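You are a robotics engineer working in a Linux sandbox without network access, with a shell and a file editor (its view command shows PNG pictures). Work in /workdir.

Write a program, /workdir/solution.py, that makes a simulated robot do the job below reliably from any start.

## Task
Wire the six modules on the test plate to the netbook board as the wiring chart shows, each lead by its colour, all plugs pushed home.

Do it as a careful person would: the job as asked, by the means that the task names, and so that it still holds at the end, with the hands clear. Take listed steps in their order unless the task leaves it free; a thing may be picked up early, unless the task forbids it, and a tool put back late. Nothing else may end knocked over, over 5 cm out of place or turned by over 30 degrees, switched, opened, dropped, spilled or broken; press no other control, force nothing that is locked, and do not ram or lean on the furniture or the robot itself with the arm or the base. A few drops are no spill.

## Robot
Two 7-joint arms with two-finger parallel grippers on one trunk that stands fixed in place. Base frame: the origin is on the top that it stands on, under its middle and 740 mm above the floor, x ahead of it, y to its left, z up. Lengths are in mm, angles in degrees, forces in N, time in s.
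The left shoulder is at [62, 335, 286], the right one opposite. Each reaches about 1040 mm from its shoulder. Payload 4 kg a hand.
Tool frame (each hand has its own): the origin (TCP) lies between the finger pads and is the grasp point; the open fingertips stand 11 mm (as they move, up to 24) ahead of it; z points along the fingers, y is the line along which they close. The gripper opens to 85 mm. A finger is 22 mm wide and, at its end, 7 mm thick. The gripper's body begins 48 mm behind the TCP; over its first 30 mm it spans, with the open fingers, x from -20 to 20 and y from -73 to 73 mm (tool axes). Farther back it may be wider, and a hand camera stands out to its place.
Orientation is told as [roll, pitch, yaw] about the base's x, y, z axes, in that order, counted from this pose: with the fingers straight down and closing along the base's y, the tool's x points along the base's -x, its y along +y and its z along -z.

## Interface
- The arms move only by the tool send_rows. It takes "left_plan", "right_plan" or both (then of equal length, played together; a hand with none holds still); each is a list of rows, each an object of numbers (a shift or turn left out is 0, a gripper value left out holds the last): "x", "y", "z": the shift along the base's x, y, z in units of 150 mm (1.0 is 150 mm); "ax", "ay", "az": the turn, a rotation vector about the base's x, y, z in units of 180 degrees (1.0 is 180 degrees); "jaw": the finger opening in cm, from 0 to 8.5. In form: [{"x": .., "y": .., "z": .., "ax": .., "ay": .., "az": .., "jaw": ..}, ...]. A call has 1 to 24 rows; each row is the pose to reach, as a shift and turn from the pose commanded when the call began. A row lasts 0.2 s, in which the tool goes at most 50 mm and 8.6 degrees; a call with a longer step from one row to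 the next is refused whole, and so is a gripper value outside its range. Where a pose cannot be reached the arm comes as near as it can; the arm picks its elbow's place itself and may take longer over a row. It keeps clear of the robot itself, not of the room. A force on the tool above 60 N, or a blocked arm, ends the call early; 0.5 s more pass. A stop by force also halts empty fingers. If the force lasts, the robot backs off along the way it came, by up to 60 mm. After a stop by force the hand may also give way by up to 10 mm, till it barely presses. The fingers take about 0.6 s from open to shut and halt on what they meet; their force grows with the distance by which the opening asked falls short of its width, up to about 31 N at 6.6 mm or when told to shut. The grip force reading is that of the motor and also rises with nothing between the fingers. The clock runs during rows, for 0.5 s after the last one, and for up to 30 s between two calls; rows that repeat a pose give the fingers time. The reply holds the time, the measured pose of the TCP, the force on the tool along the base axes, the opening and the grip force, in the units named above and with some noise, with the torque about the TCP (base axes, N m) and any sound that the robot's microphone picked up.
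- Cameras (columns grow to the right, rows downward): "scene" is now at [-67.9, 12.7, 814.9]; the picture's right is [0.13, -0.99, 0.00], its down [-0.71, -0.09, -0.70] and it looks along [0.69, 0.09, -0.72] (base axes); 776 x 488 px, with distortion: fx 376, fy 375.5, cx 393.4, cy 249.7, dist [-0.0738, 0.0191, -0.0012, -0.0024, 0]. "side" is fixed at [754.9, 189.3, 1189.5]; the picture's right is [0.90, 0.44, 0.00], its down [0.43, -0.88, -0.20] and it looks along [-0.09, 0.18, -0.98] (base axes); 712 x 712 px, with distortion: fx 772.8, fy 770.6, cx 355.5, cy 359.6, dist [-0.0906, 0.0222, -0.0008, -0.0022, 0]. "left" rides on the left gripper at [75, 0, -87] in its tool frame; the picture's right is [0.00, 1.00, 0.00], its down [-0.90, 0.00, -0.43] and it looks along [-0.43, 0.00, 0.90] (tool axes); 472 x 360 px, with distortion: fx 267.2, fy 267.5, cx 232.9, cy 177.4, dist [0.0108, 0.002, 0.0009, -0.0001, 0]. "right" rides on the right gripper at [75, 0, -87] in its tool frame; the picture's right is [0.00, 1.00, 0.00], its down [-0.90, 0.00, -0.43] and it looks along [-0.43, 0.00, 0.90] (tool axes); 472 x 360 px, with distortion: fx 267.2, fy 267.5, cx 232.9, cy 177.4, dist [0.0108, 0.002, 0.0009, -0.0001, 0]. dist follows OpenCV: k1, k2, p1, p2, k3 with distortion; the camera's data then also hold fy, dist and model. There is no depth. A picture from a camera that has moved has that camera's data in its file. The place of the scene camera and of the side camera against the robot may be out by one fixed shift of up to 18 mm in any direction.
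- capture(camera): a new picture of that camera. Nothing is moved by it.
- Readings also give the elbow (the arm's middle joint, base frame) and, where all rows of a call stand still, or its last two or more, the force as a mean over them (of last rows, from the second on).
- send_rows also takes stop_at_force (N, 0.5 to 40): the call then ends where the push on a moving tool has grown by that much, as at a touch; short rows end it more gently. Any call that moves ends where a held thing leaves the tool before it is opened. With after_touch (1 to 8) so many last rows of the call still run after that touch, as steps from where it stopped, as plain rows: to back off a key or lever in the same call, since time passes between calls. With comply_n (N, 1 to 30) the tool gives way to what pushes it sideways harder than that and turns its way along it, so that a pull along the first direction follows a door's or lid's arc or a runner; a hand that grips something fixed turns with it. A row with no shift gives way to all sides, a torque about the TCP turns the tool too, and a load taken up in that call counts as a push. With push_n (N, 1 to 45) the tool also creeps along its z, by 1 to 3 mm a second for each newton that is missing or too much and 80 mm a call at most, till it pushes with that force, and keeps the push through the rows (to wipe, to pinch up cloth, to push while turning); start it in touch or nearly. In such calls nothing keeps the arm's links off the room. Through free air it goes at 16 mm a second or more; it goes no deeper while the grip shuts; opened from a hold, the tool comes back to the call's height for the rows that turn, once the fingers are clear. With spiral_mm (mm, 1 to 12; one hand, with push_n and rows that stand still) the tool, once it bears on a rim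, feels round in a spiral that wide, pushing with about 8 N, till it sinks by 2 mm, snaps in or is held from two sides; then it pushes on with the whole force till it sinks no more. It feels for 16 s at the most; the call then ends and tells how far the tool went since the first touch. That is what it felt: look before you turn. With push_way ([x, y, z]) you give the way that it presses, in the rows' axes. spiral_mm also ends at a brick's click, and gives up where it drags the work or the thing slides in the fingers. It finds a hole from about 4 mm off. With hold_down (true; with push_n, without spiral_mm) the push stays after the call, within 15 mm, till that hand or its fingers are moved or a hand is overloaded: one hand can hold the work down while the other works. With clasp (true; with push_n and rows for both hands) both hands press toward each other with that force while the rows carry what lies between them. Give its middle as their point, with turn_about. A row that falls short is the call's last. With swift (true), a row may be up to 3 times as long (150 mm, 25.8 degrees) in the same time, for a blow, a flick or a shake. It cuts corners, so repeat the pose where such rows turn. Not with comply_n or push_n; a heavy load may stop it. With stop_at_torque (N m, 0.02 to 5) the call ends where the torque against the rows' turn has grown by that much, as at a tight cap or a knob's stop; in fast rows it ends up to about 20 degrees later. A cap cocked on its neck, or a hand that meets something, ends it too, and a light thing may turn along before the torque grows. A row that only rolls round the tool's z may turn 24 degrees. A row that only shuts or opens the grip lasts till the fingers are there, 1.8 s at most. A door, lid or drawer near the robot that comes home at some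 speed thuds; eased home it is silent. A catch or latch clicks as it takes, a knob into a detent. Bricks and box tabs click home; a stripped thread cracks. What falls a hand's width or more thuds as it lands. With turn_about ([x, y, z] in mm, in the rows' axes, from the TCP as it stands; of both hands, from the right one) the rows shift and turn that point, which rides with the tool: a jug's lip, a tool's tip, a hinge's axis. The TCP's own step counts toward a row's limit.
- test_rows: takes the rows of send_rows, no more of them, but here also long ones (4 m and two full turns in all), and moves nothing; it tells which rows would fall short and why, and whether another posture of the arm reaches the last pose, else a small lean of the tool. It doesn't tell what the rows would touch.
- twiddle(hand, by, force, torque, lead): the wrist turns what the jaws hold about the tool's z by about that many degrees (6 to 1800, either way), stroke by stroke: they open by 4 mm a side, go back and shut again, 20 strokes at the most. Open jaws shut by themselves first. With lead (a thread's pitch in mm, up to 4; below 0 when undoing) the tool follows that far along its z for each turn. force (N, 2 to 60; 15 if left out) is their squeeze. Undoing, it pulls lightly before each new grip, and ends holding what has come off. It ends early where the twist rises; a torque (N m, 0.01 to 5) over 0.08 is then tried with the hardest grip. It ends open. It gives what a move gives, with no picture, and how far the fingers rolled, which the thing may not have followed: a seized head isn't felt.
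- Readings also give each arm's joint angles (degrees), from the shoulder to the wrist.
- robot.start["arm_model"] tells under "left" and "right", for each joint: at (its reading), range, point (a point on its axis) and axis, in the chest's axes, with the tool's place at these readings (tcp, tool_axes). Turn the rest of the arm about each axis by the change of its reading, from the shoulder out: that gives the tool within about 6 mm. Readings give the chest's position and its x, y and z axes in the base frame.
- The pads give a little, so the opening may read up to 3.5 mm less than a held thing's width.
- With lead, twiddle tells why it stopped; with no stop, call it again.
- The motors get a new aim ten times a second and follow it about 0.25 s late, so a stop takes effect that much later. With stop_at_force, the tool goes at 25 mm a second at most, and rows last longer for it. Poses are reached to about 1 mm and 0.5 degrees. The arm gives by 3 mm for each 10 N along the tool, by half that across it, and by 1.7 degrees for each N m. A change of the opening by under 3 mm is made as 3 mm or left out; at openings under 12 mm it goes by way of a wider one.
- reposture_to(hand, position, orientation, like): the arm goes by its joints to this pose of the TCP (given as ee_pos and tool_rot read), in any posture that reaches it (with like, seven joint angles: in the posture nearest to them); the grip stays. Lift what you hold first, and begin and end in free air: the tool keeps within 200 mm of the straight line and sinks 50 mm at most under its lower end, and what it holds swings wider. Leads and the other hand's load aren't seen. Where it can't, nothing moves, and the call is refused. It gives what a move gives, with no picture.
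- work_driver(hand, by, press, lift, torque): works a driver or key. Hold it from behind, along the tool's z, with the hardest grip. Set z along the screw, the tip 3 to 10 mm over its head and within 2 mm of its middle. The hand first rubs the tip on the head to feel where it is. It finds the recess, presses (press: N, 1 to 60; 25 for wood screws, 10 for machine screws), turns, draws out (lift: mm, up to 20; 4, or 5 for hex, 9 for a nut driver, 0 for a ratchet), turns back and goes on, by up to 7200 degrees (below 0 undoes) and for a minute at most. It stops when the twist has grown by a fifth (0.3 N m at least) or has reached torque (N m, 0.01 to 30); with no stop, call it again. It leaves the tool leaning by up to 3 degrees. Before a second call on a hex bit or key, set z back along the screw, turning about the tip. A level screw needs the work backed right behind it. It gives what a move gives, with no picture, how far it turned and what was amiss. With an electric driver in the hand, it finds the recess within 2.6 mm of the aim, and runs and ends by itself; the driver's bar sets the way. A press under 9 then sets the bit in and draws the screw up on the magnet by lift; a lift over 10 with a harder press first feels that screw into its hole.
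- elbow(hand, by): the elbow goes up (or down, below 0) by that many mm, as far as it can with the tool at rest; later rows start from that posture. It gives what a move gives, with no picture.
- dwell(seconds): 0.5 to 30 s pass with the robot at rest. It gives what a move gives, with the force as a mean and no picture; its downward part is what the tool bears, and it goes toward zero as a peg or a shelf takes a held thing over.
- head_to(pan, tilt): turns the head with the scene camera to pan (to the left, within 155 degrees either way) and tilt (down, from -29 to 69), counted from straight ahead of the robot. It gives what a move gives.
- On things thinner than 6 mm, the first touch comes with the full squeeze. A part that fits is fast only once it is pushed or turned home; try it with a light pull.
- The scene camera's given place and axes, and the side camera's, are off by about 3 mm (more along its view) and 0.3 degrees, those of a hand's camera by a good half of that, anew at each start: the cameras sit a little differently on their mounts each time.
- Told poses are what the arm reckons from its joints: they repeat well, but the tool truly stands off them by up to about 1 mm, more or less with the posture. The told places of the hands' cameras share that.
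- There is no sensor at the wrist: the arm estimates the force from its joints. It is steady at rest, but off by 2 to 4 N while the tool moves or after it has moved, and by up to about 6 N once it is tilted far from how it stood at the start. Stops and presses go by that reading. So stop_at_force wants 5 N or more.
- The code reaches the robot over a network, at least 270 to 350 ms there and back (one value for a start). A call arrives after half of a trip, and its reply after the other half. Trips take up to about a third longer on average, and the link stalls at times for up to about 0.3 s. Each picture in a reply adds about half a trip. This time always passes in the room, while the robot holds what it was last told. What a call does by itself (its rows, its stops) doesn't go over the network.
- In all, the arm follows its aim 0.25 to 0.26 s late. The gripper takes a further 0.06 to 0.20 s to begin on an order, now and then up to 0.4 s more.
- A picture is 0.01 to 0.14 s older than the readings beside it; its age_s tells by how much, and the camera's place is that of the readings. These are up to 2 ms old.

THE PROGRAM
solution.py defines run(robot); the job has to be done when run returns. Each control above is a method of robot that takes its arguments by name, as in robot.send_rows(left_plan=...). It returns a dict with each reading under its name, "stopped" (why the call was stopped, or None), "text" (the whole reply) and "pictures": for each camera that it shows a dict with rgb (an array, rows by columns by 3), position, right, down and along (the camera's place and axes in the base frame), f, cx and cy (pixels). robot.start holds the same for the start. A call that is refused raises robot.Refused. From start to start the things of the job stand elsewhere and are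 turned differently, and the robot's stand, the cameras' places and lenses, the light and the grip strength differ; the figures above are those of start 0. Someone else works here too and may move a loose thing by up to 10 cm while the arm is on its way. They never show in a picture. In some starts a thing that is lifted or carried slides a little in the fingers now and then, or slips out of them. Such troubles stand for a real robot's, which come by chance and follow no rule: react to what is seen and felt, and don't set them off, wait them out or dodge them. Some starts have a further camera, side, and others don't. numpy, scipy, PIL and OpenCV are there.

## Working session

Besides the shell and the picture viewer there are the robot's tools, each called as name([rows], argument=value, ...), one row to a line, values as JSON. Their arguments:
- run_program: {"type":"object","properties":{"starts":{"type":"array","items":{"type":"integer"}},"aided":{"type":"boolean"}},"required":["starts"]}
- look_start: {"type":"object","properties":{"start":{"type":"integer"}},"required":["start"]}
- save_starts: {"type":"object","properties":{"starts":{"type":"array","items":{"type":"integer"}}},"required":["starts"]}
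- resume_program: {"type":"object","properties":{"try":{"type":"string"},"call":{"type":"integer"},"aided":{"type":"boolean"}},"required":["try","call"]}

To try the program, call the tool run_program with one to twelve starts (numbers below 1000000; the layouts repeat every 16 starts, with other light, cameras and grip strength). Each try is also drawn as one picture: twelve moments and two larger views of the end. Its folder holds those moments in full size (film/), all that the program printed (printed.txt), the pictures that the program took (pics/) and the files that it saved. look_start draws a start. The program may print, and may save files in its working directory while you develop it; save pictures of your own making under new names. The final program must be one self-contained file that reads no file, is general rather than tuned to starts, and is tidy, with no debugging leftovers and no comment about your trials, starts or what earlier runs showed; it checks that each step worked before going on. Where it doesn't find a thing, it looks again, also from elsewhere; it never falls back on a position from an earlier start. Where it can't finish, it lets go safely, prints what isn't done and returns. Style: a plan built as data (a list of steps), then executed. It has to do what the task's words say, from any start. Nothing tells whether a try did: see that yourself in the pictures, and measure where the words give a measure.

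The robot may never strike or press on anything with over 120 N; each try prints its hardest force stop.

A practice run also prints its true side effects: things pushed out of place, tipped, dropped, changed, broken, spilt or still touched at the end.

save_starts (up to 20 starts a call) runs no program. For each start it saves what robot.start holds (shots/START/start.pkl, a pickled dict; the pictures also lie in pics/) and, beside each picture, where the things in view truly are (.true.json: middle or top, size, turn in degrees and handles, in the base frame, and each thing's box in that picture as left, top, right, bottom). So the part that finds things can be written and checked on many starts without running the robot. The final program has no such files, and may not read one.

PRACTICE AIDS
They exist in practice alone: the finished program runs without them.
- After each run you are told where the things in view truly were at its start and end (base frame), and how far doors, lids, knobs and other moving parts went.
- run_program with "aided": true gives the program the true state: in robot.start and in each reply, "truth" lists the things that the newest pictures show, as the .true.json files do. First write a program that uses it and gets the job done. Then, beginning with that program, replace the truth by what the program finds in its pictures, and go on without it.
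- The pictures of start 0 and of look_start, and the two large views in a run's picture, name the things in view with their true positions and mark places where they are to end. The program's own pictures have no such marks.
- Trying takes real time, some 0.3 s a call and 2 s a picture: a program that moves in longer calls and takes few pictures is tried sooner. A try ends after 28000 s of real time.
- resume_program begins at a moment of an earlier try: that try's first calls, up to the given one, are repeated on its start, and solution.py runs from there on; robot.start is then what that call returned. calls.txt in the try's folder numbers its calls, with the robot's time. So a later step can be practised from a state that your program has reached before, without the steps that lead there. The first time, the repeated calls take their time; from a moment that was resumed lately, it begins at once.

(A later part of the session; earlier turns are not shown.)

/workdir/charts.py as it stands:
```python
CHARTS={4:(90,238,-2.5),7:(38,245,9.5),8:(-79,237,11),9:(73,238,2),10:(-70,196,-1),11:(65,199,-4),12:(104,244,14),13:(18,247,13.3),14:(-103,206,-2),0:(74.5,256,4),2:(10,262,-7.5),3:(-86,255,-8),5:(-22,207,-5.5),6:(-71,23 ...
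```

```bash
cd /workdir; ls; cat /tmp/sa.txt /tmp/sb.txt; ps aux | grep sim.py | head; wc -l src/*
```

```text
at.py
bare.pkl
bare2.py
bare_ds.py
base0.py
build.sh
charts.py
dbg.py
dev.py
ds.py
ds_030.pkl
e1.py
e2.py
e3.py
e4.py
e5.py
e6.py
e7.py
e8.py
ed.py
exp0.py
fake.py
fi.py
k1.py
k2.py
k3.py
k4.py
k5.py
k6.py
kin0.py
layouts.pkl
lg.sh
lib.py
ly.py
ly2.py
ly3.py
m1.py
m2.py
m3.py
m4.py
m5.py
off.py
ord.py
pics
rp.py
runs
sd.py
sh.py
shots
sim.py
smoke.py
solution.py
src
src_030
src_031
src_035
src_036
src_037
start0
t1.py
t2.py
tb.py
tools.py
tr.py
trouble_1029.pkl
trouble_1112.pkl
trouble_149.pkl
trouble_152.pkl
trouble_246.pkl
trouble_253.pkl
trouble_291.pkl
trouble_294.pkl
trouble_346.pkl
trouble_347.pkl
trouble_444.pkl
trouble_450.pkl
trouble_533.pkl
trouble_548.pkl
trouble_61.pkl
trouble_62.pkl
trouble_630.pkl
trouble_644.pkl
trouble_715.pkl
trouble_729.pkl
trouble_821.pkl
trouble_841.pkl
trouble_906.pkl
trouble_929.pkl
v
w1.py
w10.py
w11.py
w12.py
w13.py
w14.py
w15.py
w16.py
w17.py
w2.py
w3.py
w4.py
w5.py
w6.py
w7.py
w8.py
w9.py
why.py
why2.py
x.py
z.py
6 ok 471s cpu 182 ['bwogry'] 
10 FAIL Trouble('the arm would meet the chart or a wall') guard:695 < go:702 < go:8 < insert:1478 chart [-68. 198.  -1.] == white   laid r 191.0 skew 0 slant 38 Entry(socket='CAMERA', heading=270)
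12 ok 476s cpu 198 ['bwogry', 'bwogry'] 
7 ok 1161s cpu 320 ['bwogry'] 
agent    10999  0.0  0.0   4320  2644 ?        S    20:39   0:00 grep sim.py
  117 src/a_base.py
  341 src/b_see.py
  508 src/c_arm.py
  208 src/d_job.py
  501 src/e_job.py
   67 src/f_run.py
 1742 total
```

```bash
cd /workdir; cat src/c_arm.py
```

```text
# ---------------------------------------------------------------- the arm

class Pose(namedtuple("Pose", "place heading lean")):
    """A pose of the tool. Its camera is on the side opposite the heading; lean tips the fingers to the heading."""

    @property
    def axes(self):
        return turn("z", self.heading) @ turn("y", -self.lean) @ TOOL_DOWN

    @classmethod
    def putting(cls, point, place, heading, lean):
        """The pose that has a point of the tool at a place."""
        return cls(place - cls(None, heading, lean).axes @ point, heading, lean)

    @classmethod
    def viewing(cls, target, distance, heading, lean, rise=0):
        """The pose whose camera sees the target so many degrees above the picture's middle."""
        return cls.putting(CAMERA_PLACE + distance * turn("y", rise) @ CAMERA_AXIS, target, heading, lean)

    def at(self, point):
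        return self.place + point @ self.axes.T

    def shifted(self, shift):
        return self._replace(place=self.place + shift)


def between(poses, step, turn_step):
    """The poses along a path after its first, no farther apart than the steps."""
    for a, b in zip(poses, poses[1:]):
        swing = np.hypot(b.heading - a.heading, b.lean - a.lean)
        count = int(np.ceil(max(norm(b.place - a.place) / step, swing / turn_step, 1e-6)))
        for share in np.arange(1, count + 1) / count:
            yield Pose(*(x + (y - x) * share for x, y in zip(a, b)))


Posture = namedtuple("Posture", "wrist elbow margin angles")    # margin: by how many mm the pose is in reach
SWING_BEST, SWING_PLAY = 21, 26     # the elbow's swing from the top toward the front, away from the wall
SWING_FLOOR = 120                   # with the tool below this height the elbow is left alone
JOINT_RESERVE = (0, 0, 0, 0, 6, 0, 6)   # the wrist's rolling joints are the hardest to foresee


class Chain:
    """The arm's joints, in the base frame and in radians."""

    def __init__(self, start):
        model, chest = start["arm_model"]["left"], np.array(start["chest position"])
        self.zero, self.range = np.radians(model["at"]), np.radians(model["range"])
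        self.points, self.tcp = model["point"] + chest, model["tcp"] + chest
        self.axes = model["axis"] / norm(np.array(model["axis"]))[:, None]
        self.tool = Rotation.from_matrix(np.transpose(model["tool_axes"])).as_matrix()

    def forward(self, angles):
        """The tool's place and axes, and each joint's place and axis."""
        swings = Rotation.from_rotvec(self.axes * (angles - self.zero)[:, None]).as_matrix()
        total, shift, points, axes = np.eye(3), np.zeros(3), [], []
        for point, axis, swing in zip(self.points, self.axes, swings):
            points.append(total @ point + shift)
            axes.append(total @ axis)
            total = total @ swing
            shift = points[-1] - total @ point
        return total @ self.tcp + shift, total @ self.tool, np.array(points), np.array(axes)

    def step(self, angles, place, axes, elbow=None):
        """The angles at a pose near by, reached as the robot does it: by the least motion of the joints."""
        for _ in range(3 if elbow is None else 40):
            tcp, tool, points, hinges = self.forward(angles)
            error = np.append((place - tcp) / 300, Rotation.from_matrix(axes @ tool.T).as_rotvec())
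            slopes = np.hstack([np.cross(hinges, tcp - points) / 300, hinges])
            if elbow is not None:
                error = np.append(error, (elbow - points[3]) / 1500)
                slopes = np.hstack([slopes, np.cross(hinges, points[3] - points) * (np.arange(7) < 3)[:, None] / 1500])
            change = np.linalg.solve(slopes @ slopes.T + 1e-3 * np.eye(7), slopes @ error)
            angles = np.clip(angles + change / max(1, abs(change).max() / 0.3), *self.range.T)
        return angles

    def spare(self, angles):
        """By how many degrees the joints stay off their ends, and the upper arm off the vertical, where it would flip."""
        return min(*np.degrees(abs(angles[:, None] - self.range).min(1)) - JOINT_RESERVE, np.degrees(angles[1]))

    def swing(self, angles):
        """How far the elbow is swung from the top, in degrees about the line from shoulder to wrist."""
        shoulder, elbow, wrist = self.forward(angles)[2][1::2]
        out = (wrist - shoulder) / norm(wrist - shoulder)
        up = UP - out * out[2]
        return np.degrees(np.arctan2(np.cross(up, elbow - shoulder) @ out, up @ (elbow - shoulder)))

    def elbow(self, angles, swing):
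        """Where the elbow is with another swing."""
        shoulder, elbow, wrist = self.forward(angles)[2][1::2]
        about = (wrist - shoulder) / norm(wrist - shoulder) * (swing - self.swing(angles))
        return shoulder + Rotation.from_rotvec(about, degrees=True).apply(elbow - shoulder)


class Arm:
    """The left arm, commanded and read in the plate's frame."""

    def __init__(self, robot, room):
        self.robot, self.room, self.mount, self.jaw = robot, room, np.zeros(6), 85
        self.chain = Chain(robot.start)
        shoulder, elbow, wrist = self.chain.points[1::2]
        self.links = norm(elbow - shoulder), norm(wrist - elbow), norm(self.chain.tcp - wrist)
        self.reply, self.snapped, self.popped = robot.start, False, False     # whether a plug was heard going in, or out
        self.aim = self.told()
        self.use_frame(Frame())

    def told(self):
        angles = Rotation.from_euler("xyz", self.reply["left_tool_rot"], degrees=True)
        return np.array(self.reply["left_ee_pos"], float), angles.as_matrix() @ TOOL_DOWN

    def use_frame(self, frame):
        self.frame = frame
        self.shoulder = frame.inside(self.chain.points[1], np.eye(3))[0]
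        self.pose = self.as_pose(*self.aim)

    def as_pose(self, place, axes):
        place, axes = self.frame.inside(place, axes)
        heading = bearing(axes[:, 1]) - 90
        lean = np.degrees(np.arctan2(axes[:, 2] @ way(heading), -axes[2, 2]))
        return self.unwound(Pose(place, heading, lean))

    def unwound(self, pose):
        """The pose with its heading counted as the last joint has to turn."""
        return pose._replace(heading=pose.heading + 360 * round(self.usual(pose)[-1] / 360))

    def usual(self, pose):
        """The wrist and the elbow in the usual posture, with the wrist's bend and the last joint's angle."""
        upper, fore, hand = self.links
        axes = pose.axes
        wrist = pose.place - hand * axes[:, 2]
        span = norm(wrist - self.shoulder)
        out = (wrist - self.shoulder) / span
        along = min((upper ** 2 - fore ** 2 + span ** 2) / (2 * span), upper)
        front = np.array([out[1], -out[0], 0]) / norm(out[:2])
        aside = np.sin(np.radians(SWING_BEST)) * front + np.cos(np.radians(SWING_BEST)) * np.cross(front, out)
        elbow = self.shoulder + along * out + np.sqrt(upper ** 2 - along ** 2) * aside
        forearm = (wrist - elbow) @ axes
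        bend = np.degrees(np.arctan2(norm(forearm[:2]), forearm[2]))
        roll = 180 - pose.heading + bearing(pose.place - self.shoulder)
        return wrist, elbow, bend, roll + wrap(-bearing(forearm) - roll) * min(bend / 30, 1)

    def posture(self, pose):
        wrist, elbow, bend, roll = self.usual(pose)
        span = norm(wrist - self.shoulder)
        margin = min(sum(self.links[:2]) - 12 - span, span - 262, 4 * (113 - bend), 4 * (163 - abs(roll)))
        return Posture(wrist, elbow, margin, None)

    def posture_with(self, pose, angles):
        elbow, wrist = self.frame.inside(self.chain.forward(angles)[2][3::2], np.eye(3))[0]
        return Posture(wrist, elbow, self.posture(pose).margin + 20, angles)

    def foresee(self, last, angles, path):
        """The postures along a path from a pose; None stands where the elbow is to be brought back first."""
        for pose in path:
            ahead = self.chain.step(angles, *self.in_base(pose))
            play = SWING_PLAY if pose.place[2] > SWING_FLOOR and np.degrees(ahead[1]) > 15 else SWING_PLAY / 2
            if last.place[2] > SWING_FLOOR and abs(self.chain.swing(ahead) - SWING_BEST) > play:
                angles = self.chain.step(angles, *self.in_base(last), elbow=self.chain.elbow(angles, SWING_BEST))
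                ahead = self.chain.step(angles, *self.in_base(pose))
                yield last, None
            angles, last = ahead, pose
            yield pose, self.posture_with(pose, angles)

    def reposture(self, angles):
        place, axes = self.aim
        turned = Rotation.from_matrix(axes @ TOOL_DOWN).as_euler("xyz", degrees=True)
        self.reply = self.robot.reposture_to(hand="left", position=place.tolist(), orientation=turned.tolist(),
                                             like=np.degrees(angles).tolist())
        if self.reply["stopped"]:
            self.halt(self.reply["stopped"])

    def tidy(self):
        """Swings the elbow back to its best place, in steps that hardly move the tool."""
        swing = self.chain.swing(self.angles)
        for goal in np.linspace(swing, SWING_BEST, 1 + round(abs(swing - SWING_BEST) / 12))[1:]:
            self.reposture(self.chain.step(self.angles, *self.aim, elbow=self.chain.elbow(self.angles, goal)))

    def unwind(self, always=False):
        """Takes the usual posture, if the wrist has flipped out of it."""
        usual = np.radians([0, 35, 20, 70, -10, 80, 150 - self.pose.heading])
        usual = self.chain.step(usual, *self.aim, elbow=self.chain.elbow(self.angles, SWING_BEST))
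        if always or np.degrees(abs(usual - self.angles)).max() > 45:
            self.reposture(usual)

    def steer(self, poses, speed=200, jaw=None):
        """Moves through the poses, and stops on the way where the elbow would stray."""
        leg, path = [], between([self.pose, *poses], speed / 5.01, min(speed / 23, 7.9))
        for pose, posture in list(self.foresee(self.pose, self.angles, path)):
            if posture:
                leg.append(pose)
                continue
            if leg:
                self.go(*leg, speed=speed, jaw=jaw)
            self.tidy()
            leg = []
        self.go(*leg, speed=speed, jaw=jaw)

    @property
    def actual(self):
        return self.as_pose(*self.told())

    @property
    def angles(self):
        return np.radians(self.reply["left_joint angles"])

    @property
    def force(self):
        return np.array(self.reply["left_wrist_force"]) @ self.frame.axes

    @property
    def gap(self):
        return self.reply["left_finger_gap"]

    def in_base(self, pose):
        moved = self.frame.moved(pose.place, pose.axes)
        return moved.origin, moved.axes

    def swing_to(self, axes):
        return Rotation.from_matrix(axes @ self.aim[1].T).as_rotvec(degrees=True)

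    def rows(self, poses):
        rows = []
        for count, (place, axes) in enumerate(map(self.in_base, poses), 1):
            swing = self.swing_to(axes)
            values = [*(place - self.aim[0]) / 150, *swing / max(1, norm(swing) / count / 8.3) / 180, self.jaw / 10]
            rows.append(dict(zip(("x", "y", "z", "ax", "ay", "az", "jaw"), map(float, values))))
        return rows

    def guard(self, path):
        """Refuses a path on which the arm would meet the chart or a wall."""
        angles, gaps = self.angles, []
        for pose in [self.pose, *path] if self.room.chart is not None else []:
            angles = self.chain.step(angles, *self.in_base(pose))
            gaps.append(self.room.room_for(pose, self.jaw, self.posture_with(pose, angles), self.shoulder))
            if gaps[-1] < min(gaps[0] - 2, -2):
                raise Trouble("the arm would meet the chart or a wall")

    def go(self, *poses, speed=200, jaw=None, rest=1, slack=10):
        """Moves through the poses at so many mm a second, and waits so many rows at the last."""
        self.jaw = self.jaw if jaw is None else jaw
        roll = norm(self.swing_to(self.in_base(self.pose)[1]))      # a stop may have left some; it is taken out first
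        path = [self.pose] * int((roll + 6) / 7) + list(between([self.pose, *(poses or [self.pose])], speed / 5, min(speed / 22, 8)))
        self.guard(path)
        path += path[-1:] * rest
        for part in np.array_split(np.arange(len(path)), -(-len(path) // 24)):
            gap, self.reply = self.gap, self.robot.send_rows(left_plan=self.rows([path[index] for index in part]))
            text, stopped = self.reply["text"], self.reply["stopped"]
            heard = "".join(line for line in text.splitlines() if line.startswith("heard"))
            self.snapped, self.popped = self.snapped or "snap" in heard, self.popped or "pop" in heard
            self.pose = path[part[-1]]
            self.aim = self.in_base(self.pose)
            if "leant on" in text:
                self.halt("the arm leant on something")
            if "pop" in heard and self.jaw:
                self.halt("the hand caught a lead and pulled a plug out")
            if "left the tool" in (stopped or "") and self.gap > gap - 1.5:     # the fingers still hold what they held
                self.stand()
                onward = min(part, key=lambda index: norm(path[index].place - self.pose.place))
                return self.go(*path[onward:], speed=speed, slack=slack)
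            place, axes = self.told()
            if stopped or "out of reach" in text or norm(place - self.aim[0]) > slack or norm(self.swing_to(axes)) > 5:
                self.halt(stopped or "the arm fell short")

    def stand(self):
        """Takes the pose where the hand has stopped as the one commanded."""
        self.aim, self.pose = self.told(), self.actual

    def halt(self, why):
        self.stand()
        raise Trouble(why)

    def settle(self, pose, point):
        """Goes to a pose close by and trims it, by a little at most, till a point of the tool is in its place."""
        self.go(pose, speed=60, rest=2)
        for _ in range(3):
            error = pose.at(point) - self.placed(point)
            if norm(error) < 0.35:
                break
            self.go(self.pose.shifted(np.clip(error, -0.8, 0.8)), speed=60, rest=2)

    def placed(self, point):
        """Where a point of the tool is, by the readings."""
        place, axes = self.frame.inside(*self.told())
        return place + axes @ point

    def look(self):
        return View(self.robot.capture(camera="left")["pictures"]["left"], self.frame, self.mount)


def finger_end(jaw):
    """How far the fingertips stand ahead of the TCP; they swing back as they open."""
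    return np.sqrt(57 ** 2 - (jaw / 2 - 6) ** 2) - 33


@lru_cache
def hand_boxes(jaw):
    """The hand as rounded boxes in the tool's frame, mirrored in y: x, y and z ranges and a radius."""
    side, end = jaw / 2, finger_end(jaw)
    return np.array([
        (-11, 11, side, side + 7, end - 38, end, 0),                    # pad
        (-7, 7, side + 7, side + 14, end - 38, end - 4, 0),             # finger
        (-10, 10, side + 4, side + 26, -40, end - 42, 4),               # finger joint
        (-14, 14, 0, 56 + side / 4, -88, -50, 6),                       # knuckles
        (-12, 12, 0, 14, -150, -118, 26),                               # gripper body
        (0, 0, 0, 0, -320, -190, 48),                                   # wrist
        (30, 62, 0, 35, -172, -138, 12),                                # wrist housing
        (35, 68, 0, 4, -122, -108, 3),                                  # camera stalk
        (75, 87, 0, 1, -106, -94, 13),                                  # camera
    ], float)


@lru_cache
def hand_corners(jaw):
    return np.array([(*corner, box[6]) for box in hand_boxes(jaw) for side in (1, -1)
                     for corner in product(box[0:2], [side * box[3]], box[4:6])])


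def clearance(pose, jaw, balls):
    """The least distance between the hand and some balls (rows of x, y, z and radius)."""
    local = (balls[:, :3] - pose.place) @ pose.axes
    near = (abs(local[:, :2]) < 150).all(1) & (local[:, 2] < 80)
    if not near.any():
        return 50.0
    local, boxes = local[near], hand_boxes(jaw)[:, None]
    local[:, 1] = abs(local[:, 1])
    beyond = np.maximum(boxes[..., 0:6:2] - local, local - boxes[..., 1:6:2])
    distance = norm(np.maximum(beyond, 0)) + np.minimum(beyond.max(-1), 0) - boxes[..., 6] - balls[near, 3]
    return min(distance.min(), 50.0)


# ---------------------------------------------------------------- the room

def balls_at(points, radius):
    points = np.reshape(points, (-1, 3))
    return np.column_stack([points, np.full(len(points), radius)])


def level_gap(balls, points):
    """How near some points come to the balls' middles, seen from above."""
    return norm(balls[:, None, :2] - np.reshape(points, (-1, 3))[:, :2]).min(initial=np.inf)


def seated_plug(name):
    return np.array([(*mouth(name) + UP * height, radius) for height, radius in ((8, 8), (17, 8), (26, 4), (33, 3))])


def sag(a, b):
    """The rough course of a cable between two seated plugs: it bends over above each and sags between them."""
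    share = np.linspace(0, 1, 15)[:, None]
    return (mouth(a) * (1 - share) + mouth(b) * share) * [1, 1, 0] + UP * (72 + 16 * np.cos(2 * np.pi * share))


def trailing(socket, place):
    """The rough course of a cable from a seated plug to one that lies on the bench."""
    share = np.linspace(0.03, 0.6, 14)[:, None]
    height = np.interp(share, (0, 0.05, 0.13, 0.23, 0.4, 0.6), (65, 82, 85, 68, 36, 14))
    return (mouth(socket) * (1 - share) + place * share) * [1, 1, 0] + UP * height


class Room:
    """What the hand has to keep clear of."""

    def __init__(self):
        self.chart, self.wiring, self.seated = None, {}, set()
        self.lying, self.trail, self.failures = {}, np.zeros((0, 3)), []
        fixed = [balls_at(level_grid(mouth(name), 7, 7, SOCKET_TOP - 4), 4) for name in SOCKETS]
        fixed += [balls_at(level_grid((1.36 * x, y), 18, 9, 24), 5) for x, y, _ in MODULES.values()]
        fixed.append(balls_at(level_grid((0, 28), 10, 10, 18), 4))
        for half, top in ((PLATE_HALF, PLATE_TOP), (BOARD_HALF, BOARD_TOP)):
            slab = level_grid((0, 0), np.subtract(half, 3), 4, top - 4)
            fixed += [balls_at(edge, 3.5) for edge in (slab[0], slab[-1], slab[:, 0], slab[:, -1])]
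        fixed.append(balls_at(level_grid((BENCH[0] - 150, 0), (144, 140), 12, 32), 8))
        self.fixed = np.vstack(fixed)

    @contextmanager
    def trying(self, place):
        """Remembers a plug's place if what is tried with it fails."""
        try:
            yield
        except Trouble:
            self.failures.append(place)
            raise

    def ill_luck(self, place):
        """What it costs to try a plug at a place where that has failed before."""
        return (0, 4, np.inf)[min(sum(norm((place - other)[:2]) < 25 for other in self.failures), 2)]

    def chart_gap(self, points):
        """How far points are from the chart and its stand."""
        if self.chart is None:
            return np.full(len(points), np.inf)
        local = (points - [*self.chart[:2], 0]) @ turn("z", self.chart[2])
        across, up, out = (local @ turn("x", CHART_LEAN)).T
        beyond = np.array([abs(across) - CHART_SIZE[0] / 2, up - CHART_SIZE[1], out]).T
        behind = local[:, 1] - CHART_SIZE[1] * np.cos(np.radians(CHART_LEAN)) - 30
        return np.maximum(norm(np.maximum(beyond, 0)) + np.minimum(beyond.max(1), 0), behind)

    def chart_hides(self, eye, points):
        """Which points lie behind the chart, as seen from somewhere."""
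        axes = turn("z", self.chart[2]) @ turn("x", CHART_LEAN)
        eye, points = ((place - [*self.chart[:2], 0]) @ axes for place in (eye, points))
        share = eye[2] / (eye[2] - points[..., 2:] + 1e-9)
        across, up, _ = np.moveaxis(eye + share * (points - eye), -1, 0)
        return (abs(share[..., 0] - 0.5) < 0.5) & (abs(across) < CHART_SIZE[0] / 2 + 6) & (up < CHART_SIZE[1] + 6) & (up > -6)

    def hard(self):
        return np.vstack([self.fixed, *map(seated_plug, self.seated)])

    def wired(self):
        return balls_at([sag(*pair) for pair in self.wiring.values() if self.seated >= set(pair)], 4)

    def cables(self):
        return np.vstack([balls_at(self.trail, 4), self.wired()])

    def tall(self):
        """The seated plugs and their cables."""
        return np.vstack([self.cables(), *map(seated_plug, self.seated)])

    def loose(self, but=None):
        return np.vstack([np.zeros((0, 4))] + [balls for colour, balls in self.lying.items() if colour != but])

    def free(self, points):
        """Which points are over the bare bench."""
        x, y = points[..., 0], points[..., 1]
        on_bench = (x > BENCH[0]) & (x < BENCH[1] - 6) & (y > BENCH[2]) & (y < BENCH[3])
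        off_plate = (abs(x) > PLATE_HALF[0]) | (abs(y) > PLATE_HALF[1])
        return on_bench & off_plate & (self.chart_gap(points.reshape(-1, 3)).reshape(x.shape) > 3)

    def free_in(self, view):
        """The test for points that are over the bare bench and in a view's sight."""
        return lambda points: self.free(points) & ~self.chart_hides(view.place, points)

    def gap_at(self, points, colour):
        """How much bare bench is round some points, up to 30 mm."""
        x, y = points[:, 0], points[:, 1]
        gaps = [x - BENCH[0], BENCH[1] - x, y - BENCH[2], self.chart_gap(points),
                np.maximum(abs(x) - PLATE_HALF[0], abs(y) - PLATE_HALF[1])]
        others = self.loose(but=colour)
        return (norm(others[:, None, :2] - points[:, :2]) - others[:, 3:] - 12).min(initial=min(np.min(gaps), 30))

    def room_for(self, pose, jaw, posture, shoulder):
        """The arm's margin to the chart and the walls; next to the shoulder, the upper arm bulges to its left."""
        wrist, elbow, corners = posture.wrist, posture.elbow, hand_corners(jaw)
        limbs = np.vstack([np.linspace(pose.at(-190 * UP), wrist, 4), np.linspace(wrist, elbow, 6)])
        upper = np.linspace(shoulder, elbow, 15)
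        balls = np.vstack([np.column_stack([pose.at(corners[:, :3]), corners[:, 3]]), balls_at(limbs, 54),
                           balls_at(upper[2:7] + 42 * way(bearing(elbow - shoulder) + 90), 58), balls_at(upper[6::2], 72)])
        gaps = np.min([self.chart_gap(balls[:, :3]), BENCH[1] + 12 - balls[:, 0], BENCH[3] + 12 - balls[:, 1]], 0)
        return (gaps - balls[:, 3]).min()


class Router:
    """Finds ways for the hand that keep in reach, clear of the room, and among the allowed poses."""

    def __init__(self, arm, room, jaw, allowed=lambda pose: True):
        self.arm, self.room, self.jaw, self.allowed = arm, room, jaw, allowed
        self.hard, self.cables = room.hard(), room.cables()
        self.chance = np.random.default_rng(int(arm.reply["clock"]))

    def margins(self, pose, posture):
        """How far a pose is from the end of the reach, chart and walls, bench, hard things, cables and the joints' ends."""
        corners = hand_corners(self.jaw)
        return np.array([posture.margin, self.room.room_for(pose, self.jaw, posture, self.arm.shoulder),
                         (pose.at(corners[:, :3])[:, 2] - corners[:, 3]).min(),
                         clearance(pose, self.jaw, self.hard), clearance(pose, self.jaw, self.cables),
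                         np.inf if posture.angles is None else self.arm.chain.spare(posture.angles)])

    def ways(self, vias, target, then):
        """Paths to a target that pass near some poses, and from which the arm can go on through some more.

        They come no nearer to anything than is usual, or than their ends are."""
        def fine(pose, posture, spare=0):
            return self.allowed(pose) and (self.margins(pose, posture) >= least + spare).all()

        def stand_ins(via):
            for spread in np.linspace(0, 1, 16):
                noises = self.chance.normal(size=(15, 5)) * spread * [110, 110, 50, 50, 30]
                poses = (Pose(via.place + noise[:3], via.heading + noise[3], via.lean + noise[4]) for noise in noises)
                yield from islice((pose for pose in poses if fine(pose, arm.posture(pose), 6)), 1)

        def goes_on(angles):
            steps = arm.foresee(target, angles, between([target, *then], 25, 7))
            return all(self.margins(step, posture)[[1, 5]].min() > 0 for step, posture in steps if posture)

        def onward(last, angles, stage):
            if stage == len(stages):
                yield from [[]] * goes_on(angles)
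                return
            for index, pose in enumerate(stages[stage]):
                path = list(between([last, pose], 25, 7))
                if not all(self.allowed(step) and arm.posture(step).margin >= least[0] - 20 for step in path):
                    continue
                for step, posture in arm.foresee(last, angles, path):
                    if posture and not fine(step, posture):
                        break
                else:
                    state = stage, index, round(posture.angles[4] / np.pi)      # the wrist may arrive flipped either way
                    if state not in tried:
                        tried.add(state)
                        yield from ([pose, *rest] for rest in onward(pose, posture.angles, stage + 1))

        arm, tried = self.arm, set()
        ends = np.min([self.margins(arm.pose, arm.posture_with(arm.pose, arm.angles)),
                       *(self.margins(pose, arm.posture(pose)) for pose in (arm.pose, target))], 0)
        least = np.minimum(ends - [1, 4, 0.5, 1, 15, 0.3], [0, 12, 20, 8, 8, 2])
        stages = [list(stand_ins(via)) for via in vias] + [[target] * int(arm.posture(target).margin > 0)]
        return onward(arm.pose, arm.angles, 0)
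```

```bash
cd /workdir; cat src/d_job.py src/f_run.py
```

```text
# ---------------------------------------------------------------- choosing how

Grip = namedtuple("Grip", "pose jaw slant middle width tip")    # middle, tip: the plug's, in the tool's frame
Entry = namedtuple("Entry", "socket heading")
Lay = namedtuple("Lay", "entry trail overshoot")
FINGER_LOW = 1.2                                                # how far the fingers stay off the bench
BEND_RADIUS = 15
SLANTS = (32, 38, 44, 50)                                       # of the fingers against a plug that is to go in
STEEP_SLANTS = (65, 90, 115)                                    # against one that is only to be laid elsewhere
DETOUR = 12                                                     # the cost of laying a lead elsewhere first
TRAIL_LENGTH = 196                                              # how far from its socket a trailed plug comes to lie
LAY_PATH = ((180, 182), (172, 155), (145, 110), (100, 75), (0, 52))     # the held tip: out from the socket, and up


def plug_axis(slant):
    """A held plug's axis in the tool's frame; it slants from the fingers toward the camera."""
    return turn("y", slant) @ UP


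def grip_for(plug, kind, slant, skew=0, play=14):
    """The grip that has the fingers' lower corners beside a plug, turned off its line by skew."""
    width = SHAPES[kind].thick if abs(plug.roll) > 45 else SHAPES[kind].wide
    square = Pose(None, plug.heading + 180, slant + plug.pitch - 90)
    corner = plug.middle + (9.5 - 22 * np.sin(np.radians(slant))) * plug.axes[:, 0]
    square = Pose.putting([-11, 0, 24], corner - UP * 6, *square[1:])
    corners = square.at(np.array([[-11, 0, 24], [11, 0, 24]]))
    square = square.shifted(UP * max(0, *(ground(corner) + FINGER_LOW - corner[2] for corner in corners)))
    middle = (plug.middle - square.place) @ square.axes
    return Grip(Pose.putting(middle, plug.middle, square.heading + skew, square.lean), width + play + abs(skew) / 2.5,
                slant, middle, width, middle + plug_axis(slant) * (BODY / 2 + SHAPES[kind].tip))


def cable_needed(socket, grip, pose):
    """How much cable it takes from a seated plug to the held one, with the bends at both ends."""
    back = -pose.axes @ plug_axis(grip.slant)
    chord = pose.at(grip.middle) + back * (BODY / 2 + RELIEF) - mouth(socket) * [1, 1, 0] - UP * (SEATED + BODY / 2 + RELIEF)
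    bends = np.arccos(np.array([UP, -back]) @ chord / norm(chord))
    return norm(chord) + BEND_RADIUS * (bends - np.sin(bends)).sum()


def lying(place, heading, kind):
    return Plug(place * [1, 1, 0] + UP * SHAPES[kind].thick / 2, heading, 0, 0)


def landing(lay):
    """How the free end comes to lie; where the hand is turned against the trail, the cable bows."""
    twist, socket = wrap(lay.trail - lay.entry.heading), lay.entry.socket
    place = mouth(socket) + way(lay.trail - twist / 4) * (TRAIL_LENGTH - abs(twist) / 3.5)
    return lying(place, lay.trail + 0.45 * twist, SOCKETS[socket].kind)


def plain_grip(kind, slant, play=14):
    """The grip on a plug that lies flat on the bench."""
    return grip_for(lying(np.array([2 * PLATE_HALF[0], 0, 0]), 0, kind), kind, slant, play=play)


def best(options):
    """The cheapest of some pairs of cost and choice; the choice is None if no cost is finite."""
    return min([(np.inf, None), *options], key=lambda option: option[0])


def cheapest(options, surcharge):
    """Like best, with a further cost for each choice that is worked out only where it can matter."""
    found = np.inf, None
    for cost, choice in sorted(options, key=lambda option: option[0]):
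        if cost < found[0] - 0.2:
            found = best([found, (cost + surcharge(choice), choice)])
    return found


def chosen(options):
    cost, choice = best(options)
    if cost == np.inf:
        raise Trouble("the hand has no room")
    return choice


class Planner:
    """Weighs grips, ways into a socket and places for the free end against the room as it is."""

    def __init__(self, arm, room, colour):
        self.arm, self.room, self.colour = arm, room, colour
        self.kind = SOCKETS[room.wiring[colour][0]].kind
        self.hard, self.cables, self.loose = room.hard(), room.cables(), room.loose(but=colour)

    def upright(self, grip, tip, heading):
        """The pose that has the held plug upright with its tip at a place."""
        return self.arm.unwound(Pose.putting(grip.tip, tip, heading, grip.slant))

    def cost(self, poses, jaw, hard):
        """Infinite for poses out of reach or in touch with something hard; else more, the tighter they are."""
        postures = [self.arm.posture(pose) for pose in poses]
        reach = min(posture.margin for posture in postures)
        if reach < 5:
            return np.inf
        gap = min(min(clearance(pose, jaw, hard), self.room.room_for(pose, jaw, posture, self.arm.shoulder) - 5)
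                  for pose, posture in zip(poses, postures))
        brush = max(10 - min(clearance(pose, jaw, self.cables) for pose in poses), 0)
        return np.inf if gap < 1 else max(25 - reach, 0) / 10 + max(8 - gap, 0) / 3 + brush / 10

    def grip(self, plug, slant, hard):
        options = []
        for skew in sorted(range(-50, 51, 10), key=abs):
            for play in (14, 9, 6):
                grip = grip_for(plug, self.kind, slant, skew, play)
                grip = grip._replace(pose=self.arm.unwound(grip.pose))
                crowding = sum(max(1 - clearance(grip.pose, jaw, self.loose), 0) for jaw in (grip.jaw, grip.width))
                cost = self.cost([grip.pose, grip.pose.shifted(UP * 60)], grip.jaw, hard) + 2 * crowding
                options.append((cost + (skew / 14) ** 2 + (14 - play) ** 2 / 25, grip))
                if cost < 1 or self.arm.posture(grip.pose).margin < 5:
                    break
            if best(options)[0] < 0.5:
                break
        cost, grip = best(options)
        return cost + self.room.ill_luck(plug.middle), grip

    def first(self, plug):
        """The best grip on a plug of a lead that lies loose, counting what can be done with it next."""
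        grips = [(cost + (slant - SLANTS[0]) / 10, grip)
                 for slant in SLANTS + STEEP_SLANTS for cost, grip in [self.grip(plug, slant, self.hard)]]
        return cheapest(grips, lambda grip: min(self.lay(grip)[0], DETOUR))

    def aside(self, grip):
        """The path that lays a hanging lead out on the bare bench, with the held plug where it is easily gripped."""
        options = []
        for x, y, heading in product(range(-340, 341, 40), range(-140, 261, 40), range(0, 360, 30)):
            plug = lying(np.array([x, y, 0]), heading, self.kind)
            course = plug.middle - np.outer(np.arange(-20, 260, 20), way(heading))
            if not self.room.free(course).all():
                continue
            easy = grip_for(plug, self.kind, SLANTS[0])
            cost = self.cost([self.arm.unwound(easy.pose)], easy.jaw, self.hard) + self.room.ill_luck(plug.middle)
            cost += max(25 - self.room.gap_at(course[:4], self.colour), 0) / 2 + max(15 - self.room.gap_at(course, self.colour), 0) / 8
            down = self.arm.unwound(Pose.putting(grip.middle, plug.middle + UP * 2, heading + 180, grip.slant - 90))
            path = [down.shifted(UP * up - back * way(heading)) for back, up in ((250, 275), (130, 140), (30, 15), (0, 0))]
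            path[0] = path[0]._replace(lean=min(down.lean / 2, 0))
            if cost < np.inf:
                options.append((cost + self.cost(path, grip.width + 14, self.hard) + norm(plug.middle - self.arm.pose.place) / 300, path))
        return chosen(options)

    def entries(self, socket, grip, *beside):
        """The headings with which a held plug can go into a socket, beside plugs yet to come, with their costs."""
        return self.entries_for(socket, grip.slant, grip.width, tuple(grip.tip.round(1)), beside)

    @lru_cache
    def entries_for(self, socket, slant, width, tip, beside):
        headings = range(0, 360, 15)
        if self.kind == "flat":
            headings = (90, 270) if width == SHAPES["flat"].wide else (0, 180)
        hard = np.vstack([self.hard, *map(seated_plug, beside)])
        hard = hard[norm(hard[:, :2] - mouth(socket)[:2]) > 14]
        options = []
        for heading in headings:
            poses = [self.arm.unwound(Pose.putting(np.array(tip), mouth(socket) + UP * height, heading, slant))
                     for height in (-SHAPES[self.kind].tip, 50)]
            options.append((self.cost(poses, width + 10, hard), Entry(socket, heading)))
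        return [option for option in options if option[0] < np.inf]

    def second(self, plug, first, socket):
        """The best grip on a plug that trails from a first socket, together with the way into its own."""
        options, hard = [], np.vstack([self.hard, seated_plug(first)])
        for slant in SLANTS[1:] + SLANTS[:1]:
            slant_cost = max((slant - SLANTS[1]) / 20, (SLANTS[1] - slant) / 3)
            grip_cost, grip = self.grip(plug, slant, hard) if slant_cost < best(options)[0] else (np.inf, None)
            if grip_cost < np.inf:
                grip_cost += max(8 - clearance(grip.pose, grip.jaw, balls_at(trailing(first, plug.middle), 2)), 0) / 6
                grip_cost += max(35 - clearance(grip.pose.shifted(UP * 30), grip.jaw, self.room.wired()), 0) / 8
                cost, entry = cheapest(self.entries(socket, grip, first), lambda entry: abs(
                    self.upright(grip, mouth(socket), entry.heading).heading - grip.pose.heading) / 200)
                options.append((slant_cost + grip_cost + cost, (grip, entry)))
        return best(options)

    def lay_path(self, grip, lay):
        foot = mouth(lay.entry.socket) * [1, 1, 0]
        return [self.upright(grip, foot + way(lay.trail) * (out - lay.overshoot) + UP * up, lay.entry.heading)
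                for out, up in LAY_PATH]

    def trails(self, grip):
        """The ways to fill a first socket and trail the other end over the bench, with their costs."""
        tall = self.room.tall()
        for socket in self.room.wiring[self.colour]:
            for trail in range(0, 360, 5):
                crossing = max(25 - level_gap(tall, mouth(socket) + np.outer(np.arange(20, 150, 10), way(trail))), 0) / 4
                options = []
                for cost, entry in self.entries(socket, grip):
                    twist = abs(wrap(trail - entry.heading)) / (40 if self.kind == "flat" else 60)
                    space = self.space(landing(Lay(entry, trail, 0))) if twist <= 1 else 0
                    cost += crossing + twist ** 2 / 2 + max(22 - space, 0) / 4
                    options += [(cost + (overshoot == 0), Lay(entry, trail, overshoot)) for overshoot in (30, 0) if space > 2]
                yield cheapest(options, lambda lay: self.cost(self.lay_path(grip, lay)[::2], grip.width, self.hard))

    def space(self, plug):
        return self.room.gap_at(plug.middle + np.outer(range(-26, 27, 13), way(plug.heading)), self.colour)

    @lru_cache(512)
    def picking_up(self, lay):
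        """What it will cost to take up the trailed end and put it in, even if it strays a little."""
        plug, first = landing(lay), lay.entry.socket
        socket, = set(self.room.wiring[self.colour]) - {first}
        cost = self.second(plug, first, socket)[0]
        strays = [plug._replace(middle=plug.middle + side * way(plug.heading + 90)) for side in (10, -10) if cost < np.inf]
        return cost + sum(np.clip(self.second(stray, first, socket)[0] - cost, 0, 6) for stray in strays) / 3

    def lay(self, grip):
        """Which socket to fill first, and where to trail the other end."""
        return cheapest(self.trails(grip) if grip.slant in SLANTS else [], self.picking_up)


# ---------------------------------------------------------------- the plan

Step = namedtuple("Step", "words action tries arguments ready", defaults=((), lambda job: True))
ROUNDS = 4

PREPARATION = [
    Step("find the plate", Job.find_plate, 1 + len(HEAD_PANS)),
    Step("read the chart", Job.read_chart, len(CHART_VIEWS)),
    Step("measure the sockets", Job.calibrate, 4),
    Step("look the bench over", Job.survey_bench, 3),
]
INSPECTION = Step("look the plugs over", Job.inspect, 3)


def wiring_plan(job):
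    """Flat plugs leave the hand the least choice, so they go first, in the easiest order; then the rest, front to back."""
    def strain(order):
        return sum(effort(colour, frozenset(order[:index])) ** 2 for index, colour in enumerate(order))

    effort = lru_cache(job.effort)
    colours = sorted(job.room.wiring, key=lambda colour: [SOCKETS[name].y for name in reversed(job.room.wiring[colour])])
    flat = min(permutations(colour for colour in colours if job.kind(colour) == "flat"), key=strain)
    return [Step(f"wire the {colour} lead", Job.wire, 8, (colour,), Job.has_room)
            for colour in [*flat, *(colour for colour in colours if colour not in flat)]]


def carry_out(job, step):
    """Carries a step out, and lets go and tries again where it fails; gives whether it is done."""
    job.room.failures.clear()
    for job.attempt in range(step.tries):
        try:
            step.action(job, *step.arguments)
            return True
        except (Trouble, job.robot.Refused) as trouble:
            print(f"Trying to {step.words}: {trouble}")
            job.recover()
            if job.arm.popped:
                break
    return False


def execute(job, plan):
    """Carries a plan out, unless a plug is heard coming out; a step that is not ready lets later ones go first."""
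    waiting = list(plan)
    while waiting and not job.arm.popped:
        step = next((step for step in waiting if step.ready(job, *step.arguments)), waiting[0])
        waiting.remove(step)
        carry_out(job, step)


def run(robot):
    job = Job(robot)
    for step in PREPARATION:
        if not carry_out(job, step):
            print(f"Not done: could not {step.words}; nothing is wired.")
            return
    for _ in range(ROUNDS):
        execute(job, wiring_plan(job))
        carry_out(job, INSPECTION)
        if job.room.seated == set(SOCKETS):
            break
    job.recover()
    for colour, pair in job.room.wiring.items():
        for socket in set(pair) - job.room.seated:
            print(f"Not done: the {colour} lead is not in {socket}.")
```

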